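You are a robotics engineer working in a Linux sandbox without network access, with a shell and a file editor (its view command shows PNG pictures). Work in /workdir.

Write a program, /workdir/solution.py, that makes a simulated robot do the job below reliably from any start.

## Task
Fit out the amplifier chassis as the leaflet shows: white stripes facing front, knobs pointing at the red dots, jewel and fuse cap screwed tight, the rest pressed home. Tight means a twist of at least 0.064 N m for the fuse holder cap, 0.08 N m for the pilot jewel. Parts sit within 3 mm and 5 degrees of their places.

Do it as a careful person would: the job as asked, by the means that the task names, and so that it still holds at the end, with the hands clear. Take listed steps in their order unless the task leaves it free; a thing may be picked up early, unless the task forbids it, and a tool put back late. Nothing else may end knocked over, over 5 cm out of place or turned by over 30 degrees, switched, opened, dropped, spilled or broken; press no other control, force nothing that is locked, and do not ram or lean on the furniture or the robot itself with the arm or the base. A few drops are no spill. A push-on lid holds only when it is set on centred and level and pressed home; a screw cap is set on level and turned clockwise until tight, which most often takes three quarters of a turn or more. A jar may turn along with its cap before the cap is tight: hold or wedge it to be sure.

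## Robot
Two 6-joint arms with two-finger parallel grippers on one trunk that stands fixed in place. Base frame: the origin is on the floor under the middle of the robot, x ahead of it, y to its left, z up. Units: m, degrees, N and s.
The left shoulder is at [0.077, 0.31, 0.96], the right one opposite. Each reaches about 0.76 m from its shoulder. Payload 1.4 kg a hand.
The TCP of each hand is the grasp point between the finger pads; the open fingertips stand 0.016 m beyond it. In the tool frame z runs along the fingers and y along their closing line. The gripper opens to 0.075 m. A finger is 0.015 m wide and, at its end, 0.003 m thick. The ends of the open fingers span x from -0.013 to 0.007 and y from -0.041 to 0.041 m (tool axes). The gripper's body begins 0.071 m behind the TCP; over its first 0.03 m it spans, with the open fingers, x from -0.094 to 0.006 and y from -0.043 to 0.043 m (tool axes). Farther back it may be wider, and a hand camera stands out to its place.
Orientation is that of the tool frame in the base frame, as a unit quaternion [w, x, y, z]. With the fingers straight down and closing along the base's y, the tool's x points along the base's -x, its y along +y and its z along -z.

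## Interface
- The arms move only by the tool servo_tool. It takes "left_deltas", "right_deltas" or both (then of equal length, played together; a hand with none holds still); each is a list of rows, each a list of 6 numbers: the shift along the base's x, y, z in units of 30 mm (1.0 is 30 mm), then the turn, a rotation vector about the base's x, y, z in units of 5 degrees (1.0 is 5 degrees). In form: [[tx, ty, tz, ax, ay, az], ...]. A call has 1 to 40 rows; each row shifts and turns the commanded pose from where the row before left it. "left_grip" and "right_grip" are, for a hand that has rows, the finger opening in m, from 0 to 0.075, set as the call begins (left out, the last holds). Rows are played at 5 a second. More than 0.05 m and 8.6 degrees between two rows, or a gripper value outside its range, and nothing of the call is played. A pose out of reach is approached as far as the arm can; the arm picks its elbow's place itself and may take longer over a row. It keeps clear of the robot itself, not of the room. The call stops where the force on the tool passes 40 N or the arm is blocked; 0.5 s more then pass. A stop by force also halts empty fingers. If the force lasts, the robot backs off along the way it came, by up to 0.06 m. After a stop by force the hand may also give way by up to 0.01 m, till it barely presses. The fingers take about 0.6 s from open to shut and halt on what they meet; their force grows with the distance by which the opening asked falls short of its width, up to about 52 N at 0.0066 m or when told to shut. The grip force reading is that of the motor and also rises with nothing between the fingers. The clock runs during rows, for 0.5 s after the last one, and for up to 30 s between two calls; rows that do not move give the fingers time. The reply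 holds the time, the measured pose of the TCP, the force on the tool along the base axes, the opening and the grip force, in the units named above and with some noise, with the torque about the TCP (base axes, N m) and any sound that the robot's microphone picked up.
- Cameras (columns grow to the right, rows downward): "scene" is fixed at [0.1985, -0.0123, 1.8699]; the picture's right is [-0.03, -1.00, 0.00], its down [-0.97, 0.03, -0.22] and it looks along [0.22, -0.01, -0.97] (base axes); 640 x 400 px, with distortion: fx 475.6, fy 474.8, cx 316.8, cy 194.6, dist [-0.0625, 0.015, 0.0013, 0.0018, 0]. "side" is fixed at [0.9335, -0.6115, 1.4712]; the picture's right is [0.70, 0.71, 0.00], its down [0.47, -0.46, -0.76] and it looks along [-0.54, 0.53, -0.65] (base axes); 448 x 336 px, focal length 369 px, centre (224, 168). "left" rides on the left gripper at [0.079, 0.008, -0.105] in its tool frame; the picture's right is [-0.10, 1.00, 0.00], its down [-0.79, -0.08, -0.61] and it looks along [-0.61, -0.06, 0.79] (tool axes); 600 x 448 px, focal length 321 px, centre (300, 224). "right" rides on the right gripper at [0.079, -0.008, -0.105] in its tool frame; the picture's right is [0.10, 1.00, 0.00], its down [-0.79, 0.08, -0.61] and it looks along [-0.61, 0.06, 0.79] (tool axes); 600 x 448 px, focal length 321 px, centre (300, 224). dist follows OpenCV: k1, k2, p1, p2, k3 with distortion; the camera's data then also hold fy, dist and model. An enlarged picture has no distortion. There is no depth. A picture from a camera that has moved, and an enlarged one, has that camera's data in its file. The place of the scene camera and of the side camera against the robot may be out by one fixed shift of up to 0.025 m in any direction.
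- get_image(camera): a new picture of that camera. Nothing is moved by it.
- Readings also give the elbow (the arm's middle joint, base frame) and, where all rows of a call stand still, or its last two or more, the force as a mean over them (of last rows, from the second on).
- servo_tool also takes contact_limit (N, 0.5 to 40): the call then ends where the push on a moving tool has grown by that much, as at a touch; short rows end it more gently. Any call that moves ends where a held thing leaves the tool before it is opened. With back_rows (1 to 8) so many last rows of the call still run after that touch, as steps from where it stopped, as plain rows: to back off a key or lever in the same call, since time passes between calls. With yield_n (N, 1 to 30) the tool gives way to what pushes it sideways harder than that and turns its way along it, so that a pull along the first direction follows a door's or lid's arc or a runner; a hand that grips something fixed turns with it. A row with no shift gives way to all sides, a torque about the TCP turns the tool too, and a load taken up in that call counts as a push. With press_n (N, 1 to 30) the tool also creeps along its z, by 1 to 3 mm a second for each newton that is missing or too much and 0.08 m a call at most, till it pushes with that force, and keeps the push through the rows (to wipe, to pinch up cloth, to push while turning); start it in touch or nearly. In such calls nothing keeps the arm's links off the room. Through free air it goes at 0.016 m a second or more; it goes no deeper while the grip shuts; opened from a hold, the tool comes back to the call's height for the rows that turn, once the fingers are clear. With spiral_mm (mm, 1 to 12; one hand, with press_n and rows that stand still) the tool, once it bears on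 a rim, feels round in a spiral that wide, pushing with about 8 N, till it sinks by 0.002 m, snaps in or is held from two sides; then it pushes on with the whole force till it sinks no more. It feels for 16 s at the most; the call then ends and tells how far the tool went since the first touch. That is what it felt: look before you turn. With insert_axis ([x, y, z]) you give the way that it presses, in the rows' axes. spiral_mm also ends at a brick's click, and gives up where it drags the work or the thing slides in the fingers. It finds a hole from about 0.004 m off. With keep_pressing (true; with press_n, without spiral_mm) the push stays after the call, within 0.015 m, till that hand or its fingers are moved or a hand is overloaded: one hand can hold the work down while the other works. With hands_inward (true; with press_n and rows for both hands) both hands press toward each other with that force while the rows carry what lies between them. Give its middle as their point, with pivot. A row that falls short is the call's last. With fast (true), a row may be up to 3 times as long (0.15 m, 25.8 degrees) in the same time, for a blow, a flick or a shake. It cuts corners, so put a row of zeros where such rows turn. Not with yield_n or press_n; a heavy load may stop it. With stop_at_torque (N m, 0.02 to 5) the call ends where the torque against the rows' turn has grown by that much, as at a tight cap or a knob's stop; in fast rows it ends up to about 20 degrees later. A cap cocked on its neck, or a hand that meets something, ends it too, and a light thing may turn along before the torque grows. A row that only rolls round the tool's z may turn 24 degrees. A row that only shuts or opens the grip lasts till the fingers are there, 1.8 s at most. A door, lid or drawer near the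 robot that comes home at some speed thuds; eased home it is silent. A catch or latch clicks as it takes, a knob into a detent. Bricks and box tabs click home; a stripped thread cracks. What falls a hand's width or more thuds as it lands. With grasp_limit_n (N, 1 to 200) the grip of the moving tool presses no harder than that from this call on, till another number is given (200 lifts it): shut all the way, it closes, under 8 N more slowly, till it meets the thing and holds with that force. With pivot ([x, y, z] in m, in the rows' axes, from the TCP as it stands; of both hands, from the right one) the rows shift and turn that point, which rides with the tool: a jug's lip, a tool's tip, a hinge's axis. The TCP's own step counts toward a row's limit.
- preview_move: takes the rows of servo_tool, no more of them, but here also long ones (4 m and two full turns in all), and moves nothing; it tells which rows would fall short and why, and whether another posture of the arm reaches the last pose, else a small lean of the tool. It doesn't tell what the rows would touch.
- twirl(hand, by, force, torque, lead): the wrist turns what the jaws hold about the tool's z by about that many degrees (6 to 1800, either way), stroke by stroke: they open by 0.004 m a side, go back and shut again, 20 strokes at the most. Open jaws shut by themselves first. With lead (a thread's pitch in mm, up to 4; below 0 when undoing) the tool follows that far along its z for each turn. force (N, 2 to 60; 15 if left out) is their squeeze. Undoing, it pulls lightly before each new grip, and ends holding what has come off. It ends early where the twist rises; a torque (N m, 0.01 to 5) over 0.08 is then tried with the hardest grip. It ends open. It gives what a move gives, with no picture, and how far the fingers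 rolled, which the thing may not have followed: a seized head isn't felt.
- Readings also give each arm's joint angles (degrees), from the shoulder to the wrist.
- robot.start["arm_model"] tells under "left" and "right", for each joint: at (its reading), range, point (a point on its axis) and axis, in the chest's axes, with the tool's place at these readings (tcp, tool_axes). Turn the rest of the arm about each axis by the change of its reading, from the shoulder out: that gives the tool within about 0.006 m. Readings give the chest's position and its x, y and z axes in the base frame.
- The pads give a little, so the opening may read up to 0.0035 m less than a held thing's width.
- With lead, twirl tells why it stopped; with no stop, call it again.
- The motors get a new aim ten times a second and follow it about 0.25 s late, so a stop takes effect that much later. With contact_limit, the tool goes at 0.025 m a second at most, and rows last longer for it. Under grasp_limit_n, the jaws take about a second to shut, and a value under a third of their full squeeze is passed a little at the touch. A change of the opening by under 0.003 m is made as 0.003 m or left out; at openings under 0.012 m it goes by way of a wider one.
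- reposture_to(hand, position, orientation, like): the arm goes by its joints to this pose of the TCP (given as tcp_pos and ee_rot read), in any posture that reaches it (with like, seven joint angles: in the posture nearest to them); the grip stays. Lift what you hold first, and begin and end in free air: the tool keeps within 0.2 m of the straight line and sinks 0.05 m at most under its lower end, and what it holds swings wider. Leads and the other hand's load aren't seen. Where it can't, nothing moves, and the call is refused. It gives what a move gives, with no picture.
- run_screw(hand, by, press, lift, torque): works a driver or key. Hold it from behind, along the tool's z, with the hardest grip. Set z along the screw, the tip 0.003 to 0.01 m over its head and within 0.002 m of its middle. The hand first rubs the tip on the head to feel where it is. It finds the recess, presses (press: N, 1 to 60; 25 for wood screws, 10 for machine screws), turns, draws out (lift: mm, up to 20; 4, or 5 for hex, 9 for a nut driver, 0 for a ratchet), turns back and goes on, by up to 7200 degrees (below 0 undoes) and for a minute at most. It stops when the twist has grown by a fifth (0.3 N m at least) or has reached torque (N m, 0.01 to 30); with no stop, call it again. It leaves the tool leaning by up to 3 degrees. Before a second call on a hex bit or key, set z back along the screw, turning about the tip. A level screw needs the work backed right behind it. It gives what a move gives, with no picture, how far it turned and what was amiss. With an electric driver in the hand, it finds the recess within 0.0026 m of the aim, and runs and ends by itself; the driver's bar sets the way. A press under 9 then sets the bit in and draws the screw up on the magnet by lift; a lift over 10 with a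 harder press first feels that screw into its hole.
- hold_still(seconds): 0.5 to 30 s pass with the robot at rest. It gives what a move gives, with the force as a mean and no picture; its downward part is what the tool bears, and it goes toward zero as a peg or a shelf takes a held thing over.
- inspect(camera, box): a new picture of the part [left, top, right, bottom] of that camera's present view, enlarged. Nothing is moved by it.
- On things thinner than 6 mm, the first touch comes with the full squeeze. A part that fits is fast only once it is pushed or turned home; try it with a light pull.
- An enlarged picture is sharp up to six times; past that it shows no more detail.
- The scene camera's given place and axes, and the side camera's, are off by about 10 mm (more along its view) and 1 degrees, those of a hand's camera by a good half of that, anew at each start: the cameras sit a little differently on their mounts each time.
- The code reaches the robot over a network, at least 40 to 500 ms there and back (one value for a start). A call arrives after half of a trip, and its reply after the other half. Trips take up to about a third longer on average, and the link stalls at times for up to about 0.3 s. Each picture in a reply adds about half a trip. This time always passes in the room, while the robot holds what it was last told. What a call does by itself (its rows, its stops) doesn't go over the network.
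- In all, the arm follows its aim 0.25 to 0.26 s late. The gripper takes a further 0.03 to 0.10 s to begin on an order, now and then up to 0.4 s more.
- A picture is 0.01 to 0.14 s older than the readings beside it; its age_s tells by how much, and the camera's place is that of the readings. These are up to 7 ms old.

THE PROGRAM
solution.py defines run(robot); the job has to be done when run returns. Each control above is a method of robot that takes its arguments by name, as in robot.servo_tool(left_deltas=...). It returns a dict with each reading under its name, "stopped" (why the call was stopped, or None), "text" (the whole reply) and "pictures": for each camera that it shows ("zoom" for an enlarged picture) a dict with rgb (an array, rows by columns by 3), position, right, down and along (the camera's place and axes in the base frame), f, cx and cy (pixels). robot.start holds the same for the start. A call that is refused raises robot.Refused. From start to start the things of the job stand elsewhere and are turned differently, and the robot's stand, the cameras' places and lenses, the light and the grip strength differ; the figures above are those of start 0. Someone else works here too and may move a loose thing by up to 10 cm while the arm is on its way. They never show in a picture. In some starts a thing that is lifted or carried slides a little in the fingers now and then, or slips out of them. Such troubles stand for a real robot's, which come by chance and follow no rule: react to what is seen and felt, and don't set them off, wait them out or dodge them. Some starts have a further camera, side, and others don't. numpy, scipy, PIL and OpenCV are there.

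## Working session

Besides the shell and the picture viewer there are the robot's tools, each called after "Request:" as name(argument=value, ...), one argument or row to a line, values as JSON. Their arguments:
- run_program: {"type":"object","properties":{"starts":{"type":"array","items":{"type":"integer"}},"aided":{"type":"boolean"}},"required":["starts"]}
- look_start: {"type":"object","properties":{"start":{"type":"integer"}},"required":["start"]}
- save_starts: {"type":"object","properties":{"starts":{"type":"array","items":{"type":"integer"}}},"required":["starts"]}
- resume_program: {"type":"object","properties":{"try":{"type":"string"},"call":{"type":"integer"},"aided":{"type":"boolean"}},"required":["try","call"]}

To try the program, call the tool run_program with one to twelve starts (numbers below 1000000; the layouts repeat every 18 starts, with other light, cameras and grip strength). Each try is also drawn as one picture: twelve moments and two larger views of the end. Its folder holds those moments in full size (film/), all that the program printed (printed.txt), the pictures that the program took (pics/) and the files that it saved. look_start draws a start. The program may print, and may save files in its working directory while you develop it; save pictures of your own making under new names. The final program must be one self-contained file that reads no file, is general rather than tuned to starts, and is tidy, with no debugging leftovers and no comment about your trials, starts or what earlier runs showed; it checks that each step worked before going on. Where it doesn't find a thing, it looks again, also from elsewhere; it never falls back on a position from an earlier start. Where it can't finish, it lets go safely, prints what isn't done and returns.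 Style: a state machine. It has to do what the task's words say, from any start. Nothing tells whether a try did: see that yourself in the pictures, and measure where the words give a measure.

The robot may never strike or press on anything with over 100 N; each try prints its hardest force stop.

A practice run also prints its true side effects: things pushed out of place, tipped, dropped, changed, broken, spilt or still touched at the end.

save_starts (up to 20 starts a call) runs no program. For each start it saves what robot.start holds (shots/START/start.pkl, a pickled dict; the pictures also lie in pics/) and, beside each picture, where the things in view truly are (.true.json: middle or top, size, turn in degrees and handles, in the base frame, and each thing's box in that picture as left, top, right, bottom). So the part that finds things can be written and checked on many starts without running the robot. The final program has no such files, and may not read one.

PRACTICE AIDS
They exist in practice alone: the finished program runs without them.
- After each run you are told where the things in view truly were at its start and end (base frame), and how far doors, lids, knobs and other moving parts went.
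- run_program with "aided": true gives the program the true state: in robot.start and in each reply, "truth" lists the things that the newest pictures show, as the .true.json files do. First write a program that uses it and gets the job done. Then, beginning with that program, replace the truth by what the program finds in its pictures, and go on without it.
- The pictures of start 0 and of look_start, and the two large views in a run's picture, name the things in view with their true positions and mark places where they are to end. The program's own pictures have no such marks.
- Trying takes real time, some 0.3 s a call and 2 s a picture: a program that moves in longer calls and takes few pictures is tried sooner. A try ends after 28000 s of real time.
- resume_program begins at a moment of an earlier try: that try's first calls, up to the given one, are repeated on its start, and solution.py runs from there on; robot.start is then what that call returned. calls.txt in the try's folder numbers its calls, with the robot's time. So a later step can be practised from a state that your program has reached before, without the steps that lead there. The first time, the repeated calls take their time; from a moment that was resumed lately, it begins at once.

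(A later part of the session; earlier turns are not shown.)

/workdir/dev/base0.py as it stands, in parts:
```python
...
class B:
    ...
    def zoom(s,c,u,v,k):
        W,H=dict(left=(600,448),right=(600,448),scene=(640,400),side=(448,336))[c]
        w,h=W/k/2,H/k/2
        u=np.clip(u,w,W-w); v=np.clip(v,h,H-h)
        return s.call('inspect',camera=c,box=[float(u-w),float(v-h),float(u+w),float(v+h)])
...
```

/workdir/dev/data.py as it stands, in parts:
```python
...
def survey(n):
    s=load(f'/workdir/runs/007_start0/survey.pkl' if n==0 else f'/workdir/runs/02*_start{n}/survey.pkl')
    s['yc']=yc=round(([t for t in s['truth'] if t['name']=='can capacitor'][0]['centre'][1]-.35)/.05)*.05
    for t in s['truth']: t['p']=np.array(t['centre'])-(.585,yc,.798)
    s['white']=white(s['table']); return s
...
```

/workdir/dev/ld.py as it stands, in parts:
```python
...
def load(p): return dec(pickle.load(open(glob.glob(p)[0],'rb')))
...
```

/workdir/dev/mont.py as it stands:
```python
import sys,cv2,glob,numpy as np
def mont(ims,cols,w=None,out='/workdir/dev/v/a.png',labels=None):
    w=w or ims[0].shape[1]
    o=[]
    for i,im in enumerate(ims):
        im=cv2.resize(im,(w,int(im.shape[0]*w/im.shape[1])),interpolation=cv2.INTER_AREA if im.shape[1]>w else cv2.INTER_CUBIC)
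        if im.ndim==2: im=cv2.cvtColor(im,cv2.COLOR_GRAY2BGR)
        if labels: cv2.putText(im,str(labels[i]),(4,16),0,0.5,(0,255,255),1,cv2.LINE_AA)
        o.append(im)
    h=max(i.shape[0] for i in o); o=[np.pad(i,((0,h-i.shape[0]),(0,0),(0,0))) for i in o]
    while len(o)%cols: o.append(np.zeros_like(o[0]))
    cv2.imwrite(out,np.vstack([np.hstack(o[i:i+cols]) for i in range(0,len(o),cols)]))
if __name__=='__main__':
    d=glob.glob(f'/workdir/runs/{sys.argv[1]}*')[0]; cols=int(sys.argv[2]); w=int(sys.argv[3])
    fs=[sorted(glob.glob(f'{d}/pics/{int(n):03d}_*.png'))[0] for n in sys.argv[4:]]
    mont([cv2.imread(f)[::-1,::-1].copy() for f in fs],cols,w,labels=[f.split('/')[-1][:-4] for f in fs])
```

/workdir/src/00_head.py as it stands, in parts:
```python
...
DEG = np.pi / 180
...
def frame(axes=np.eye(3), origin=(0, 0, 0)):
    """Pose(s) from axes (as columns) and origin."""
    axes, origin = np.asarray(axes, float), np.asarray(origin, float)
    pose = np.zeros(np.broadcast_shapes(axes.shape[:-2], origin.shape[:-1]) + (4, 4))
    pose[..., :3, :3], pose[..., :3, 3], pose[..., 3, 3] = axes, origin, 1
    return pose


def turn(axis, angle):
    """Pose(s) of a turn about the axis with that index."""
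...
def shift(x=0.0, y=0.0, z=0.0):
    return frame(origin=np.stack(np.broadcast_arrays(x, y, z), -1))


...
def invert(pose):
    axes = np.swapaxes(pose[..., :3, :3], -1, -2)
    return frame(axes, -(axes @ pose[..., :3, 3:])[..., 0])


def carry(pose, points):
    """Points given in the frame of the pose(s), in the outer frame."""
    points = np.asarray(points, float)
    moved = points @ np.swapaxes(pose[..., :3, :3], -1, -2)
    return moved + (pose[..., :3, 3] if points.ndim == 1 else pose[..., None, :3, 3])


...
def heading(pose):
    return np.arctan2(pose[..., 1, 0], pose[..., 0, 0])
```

View /workdir/start0/pics/000_scene.png

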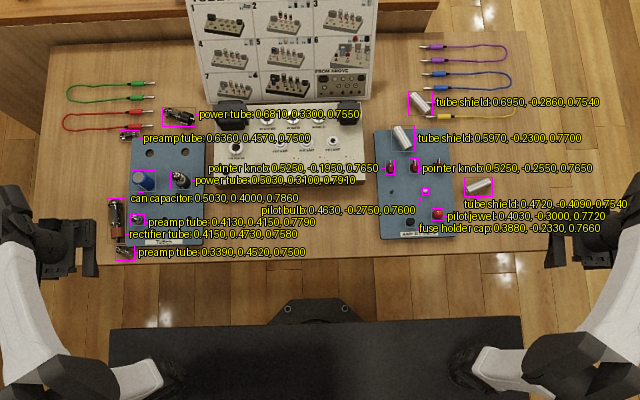

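```bash
cd /workdir && ls runs | head -80 && cat dev/f4.py dev/ld.py && python3 -c "
import json;d=json.load(open('shots/0/pics/000_scene.true.json'));print(json.dumps(d)[:1500])"
```

```text
003_start0
004_start0
004_start4
005_start0
006_start0
006_start11
007_start0
008_start0
009_start0
010_start0
011_start0
012_start0
013_start0
014_start0
015_start0
016_start0
017_start0
018_start0
019_start0
020_start0
021_start0
022_start0
023_start19
023_start20
023_start21
023_start22
023_start23
023_start24
023_start25
023_start26
023_start27
024_start28
024_start29
024_start30
024_start31
024_start32
024_start33
024_start34
024_start35
from data import *
def small(v,k): return View(cv2.resize(v.rgb,None,fx=k,fy=k,interpolation=cv2.INTER_AREA),v.focal*k,(v.centre+.5)*k-.5,v.pose)
if __name__=='__main__':
  R={}
  for n in STARTS:
    s=survey(n); P=Picture(small(s['table'],.625),s['white']); row=[]
    for sg in (1,-1):
        g=shift(-.0975,sg*.305,TABLE)
        m=fit(TRAY_KIND,g,np.diag([.03,.03,0,0,0,.06])[[0,1,5]],[P],CHASSIS,colour=30,rounds=6)
        row.append(f'{(m.pose[:2,3]*1e3).round(1)} {heading(m.pose)/DEG:.1f} e{m.edges:.2f} c{m.colours:.2f}')
        for t in s['truth']:
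            if t['tilt']<3 and t['name'].split()[-1] in('tube','capacitor','bulb','fuse') and t['p'][1]*sg>0:
                R.setdefault(t['name'],[]).append(carry(invert(m.pose),t['p'])[:2]*1e3)
    print(n,*row)
  for k,v in R.items():
    v=np.array(v); key=(v/30).round()
    for u in np.unique(key,axis=0): w=v[(key==u).all(1)]; print(k,len(w),w.mean(0).round(1),w.std(0).round(1))
import sys,pickle,glob,cv2,numpy as np
sys.path.insert(0,'/workdir/dev')
from sol import *
from mont import mont
np.set_printoptions(precision=4,suppress=True,linewidth=170)
def dec(o):
    if isinstance(o,dict) and 'png' in o: return View(cv2.imdecode(o['png'],1),o['focal'],o['centre'],o['pose'])
    if isinstance(o,dict): return {k:dec(v) for k,v in o.items()}
    if isinstance(o,(list,tuple)): return [dec(v) for v in o]
    return o
def load(p): return dec(pickle.load(open(glob.glob(p)[0],'rb')))
def bgr(v): return (v.rgb if isinstance(v,View) else v)[...,::-1].copy()
{"time_s": 0.0, "things": [{"name": "mains fuse", "centre": [0.463, -0.195, 0.761], "size": [0.006, 0.006, 0.032], "yaw": -90.0, "tilt": 0, "foot_top_z": [0.745, 0.777]}, {"name": "rectifier tube", "centre": [0.415, 0.473, 0.758], "size": [0.037, 0.037, 0.109], "yaw": -171.0, "tilt": 90, "foot_top_z": [0.74, 0.777], "box": [107, 198, 125, 243]}, {"name": "power tube", "centre": [0.681, 0.33, 0.755], "size": [0.032, 0.032, 0.089], "yaw": -14.0, "tilt": 92, "foot_top_z": [0.734, 0.776], "box": [162, 107, 195, 126]}, {"name": "power tube", "centre": [0.503, 0.31, 0.791], "size": [0.032, 0.032, 0.089], "yaw": -90.0, "tilt": 0, "foot_top_z": [0.746, 0.835], "box": [170, 171, 191, 189]}, {"name": "preamp tube", "centre": [0.413, 0.415, 0.779], "size": [0.021, 0.021, 0.057], "yaw": -90.0, "tilt": 0, "foot_top_z": [0.751, 0.808],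 "box": [130, 214, 144, 225]}, {"name": "preamp tube", "centre": [0.339, 0.452, 0.75], "size": [0.021, 0.021, 0.057], "yaw": 62.0, "tilt": 90, "foot_top_z": [0.74, 0.761], "box": [115, 245, 134, 260]}, {"name": "preamp tube", "centre": [0.636, 0.457, 0.75], "size": [0.021, 0.021, 0.057], "yaw": 100.0, "tilt": 90, "foot_top_z": [0.74, 0.761], "box": [119, 130, 139, 141]}, {"name": "tube shield", "centre": [0.597, -0.23, 0.77], "size": [0.027, 0.027, 0.062], "yaw": -65.0, "tilt": 90, "foot_top_z": [0.751, 0.789], "box": [391, 125, 414, 151]}, {"name": "tube shield", "centre": [0.695, -0.286, 0.754], "size": [0.027, 0.027, 0.062], "yaw": 127.0, "tilt": 90, "foot
```

```bash
cd /workdir/dev && export OMP_NUM_THREADS=1 OPENBLAS_NUM_THREADS=1 && df -h /workdir | tail -1 && du -sh ../runs && ls ../runs/022_start0/pics | head -8 && head -5 ../runs/022_start0/calls.txt | cut -c1-200 && cat > b0.py <<'E'
import pickle,glob,numpy as np
from ld import *
for n in range(19,36):
    s=pickle.load(open(glob.glob(f'/workdir/runs/02*_start{n}/survey.pkl')[0],'rb'))
    st=pickle.load(open(f'/workdir/shots/{n}/start.pkl','rb')) if glob.glob(f'/workdir/shots/{n}/start.pkl') else None
    B=s['base'] if 'base' in s else s['scene']['base']
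    t=s['table'] if 'table' in s else s['scene']['table']
    eye=t['pose'][:3,3]; cb=carry(invert(B),eye)
    yc=round(([t for t in s['truth'] if t['name']=='can capacitor'][0]['centre'][1]-.35)/.05)*.05
    H=turn(2,heading(B)); B2=shift(*(eye-H[:3,:3]@cb))@H; B1=frame(H[:3,:3],B[:3,3])
    tr=np.array([-.585+.06,-yc,-.798+.96])
    print(n,'old',((carry(B1,(.06,0,.96))-tr)*1e3).round(),'cam',((carry(B2,(.06,0,.96))-tr)*1e3).round(),'head',round(heading(B)/DEG,1),'tilt',(B[:2,2]/DEG).round(1), list(s.keys()) if n==19 else '')
E
python3 b0.py
```

```text
/dev/vda        252G  2.8G   79G   4% /
1.1G	../runs
140_zoom.json
140_zoom.png
156_zoom.json
156_zoom.png
158_zoom.json
158_zoom.png
160_zoom.json
160_zoom.png
1 3.4 s servo_tool
2 6.8 s servo_tool
3 6.8 s inspect
4 6.9 s inspect
5 7.0 s inspect
19 old [19. 21. 11.] cam [19. 21. 11.] head 0.2 tilt [0. 0.] ['base', 'table', 'close', 'truth']
20 old [ 40.  18. -23.] cam [ 40.  18. -23.] head -0.0 tilt [0. 0.] 
21 old [24.  8.  6.] cam [24.  8.  6.] head -0.6 tilt [0. 0.] 
22 old [ 25. -23. -16.] cam [ 25. -23. -16.] head -0.6 tilt [0. 0.] 
23 old [22. 20. -1.] cam [22. 20. -1.] head -0.1 tilt [0. 0.] 
24 old [-29. -46. -10.] cam [-29. -46. -10.] head -0.1 tilt [0. 0.] 
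25 old [-45.  -5.   5.] cam [-45.  -5.   5.] head 0.5 tilt [0. 0.] 
26 old [ 21. -25.   4.] cam [ 21. -25.   4.] head -0.3 tilt [0. 0.] 
27 old [ -1. -26.  19.] cam [ -1. -26.  19.] head -0.3 tilt [0. 0.] 
28 old [-28.  36.  18.] cam [-28.  36.  18.] head -0.4 tilt [0. 0.] 
29 old [ 14. -25.  24.] cam [ 14. -25.  24.] head 0.3 tilt [0. 0.] 
30 old [ 3. 12. -1.] cam [ 3. 12. -1.] head 0.1 tilt [0. 0.] 
31 old [  3. -16. -13.] cam [  3. -16. -13.] head 0.3 tilt [0. 0.] 
32 old [-12.  -7.  -1.] cam [-12.  -7.  -1.] head 0.1 tilt [0. 0.] 
33 old [ 48.  42. -12.] cam [ 48.  42. -12.] head -0.8 tilt [0. 0.] 
34 old [  4. -52. -18.] cam [  4. -52. -18.] head 0.2 tilt [0. 0.] 
35 old [ 26. -45. -10.] cam [ 26. -45. -10.] head 0.2 tilt [0. 0.] 
```

```bash
cd /workdir/dev && export OMP_NUM_THREADS=1 OPENBLAS_NUM_THREADS=1 && cat > b0.py <<'E'
import pickle,glob,json,numpy as np
from ld import *
E=[]
for n in range(19,36):
    d=glob.glob(f'/workdir/runs/02*_start{n}')[0]
    s=pickle.load(open(d+'/survey.pkl','rb'))
    j=json.load(open(sorted(glob.glob(d+'/pics/*zoom.json'))[0]))
    B=s['base']; eye=s['table']['pose'][:3,3]; cb=np.array(j['position'])
    yc=round(([t for t in s['truth'] if t['name']=='can capacitor'][0]['centre'][1]-.35)/.05)*.05
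    H=turn(2,heading(B)); B2=shift(*(eye-H[:3,:3]@cb))@H
    tr=np.array([-.585+.06,-yc,-.798+.96]); E.append((carry(B2,(.06,0,.96))-tr)*1e3)
    print(n,'old',((carry(B,(.06,0,.96))-tr)*1e3).round(),'cam',E[-1].round())
print(np.mean(E,0),np.std(E,0))
E
python3 b0.py
```

```text
19 old [19. 21. 11.] cam [10.  7. 10.]
20 old [ 40.  18. -23.] cam [-32.  11.  -5.]
21 old [24.  8.  6.] cam [10.  8.  8.]
22 old [ 25. -23. -16.] cam [ 14.  -8. -15.]
23 old [22. 20. -1.] cam [-11.  14.   2.]
24 old [-29. -46. -10.] cam [-15. -14. -14.]
25 old [-45.  -5.   5.] cam [-11.   7.   1.]
26 old [ 21. -25.   4.] cam [ 0. 11.  5.]
27 old [ -1. -26.  19.] cam [-16.   9.  22.]
28 old [-28.  36.  18.] cam [-12.  21.  16.]
29 old [ 14. -25.  24.] cam [  7. -15.  24.]
30 old [ 3. 12. -1.] cam [-0. 17. -1.]
31 old [  3. -16. -13.] cam [ 20. -23. -15.]
32 old [-12.  -7.  -1.] cam [-12. -16.   1.]
33 old [ 48.  42. -12.] cam [ 5. 24. -9.]
34 old [  4. -52. -18.] cam [  7. -23. -19.]
35 old [ 26. -45. -10.] cam [ -1. -20. -10.]
[-2.0994  0.5007  0.0516] [12.9985 15.6755 12.6026]
```

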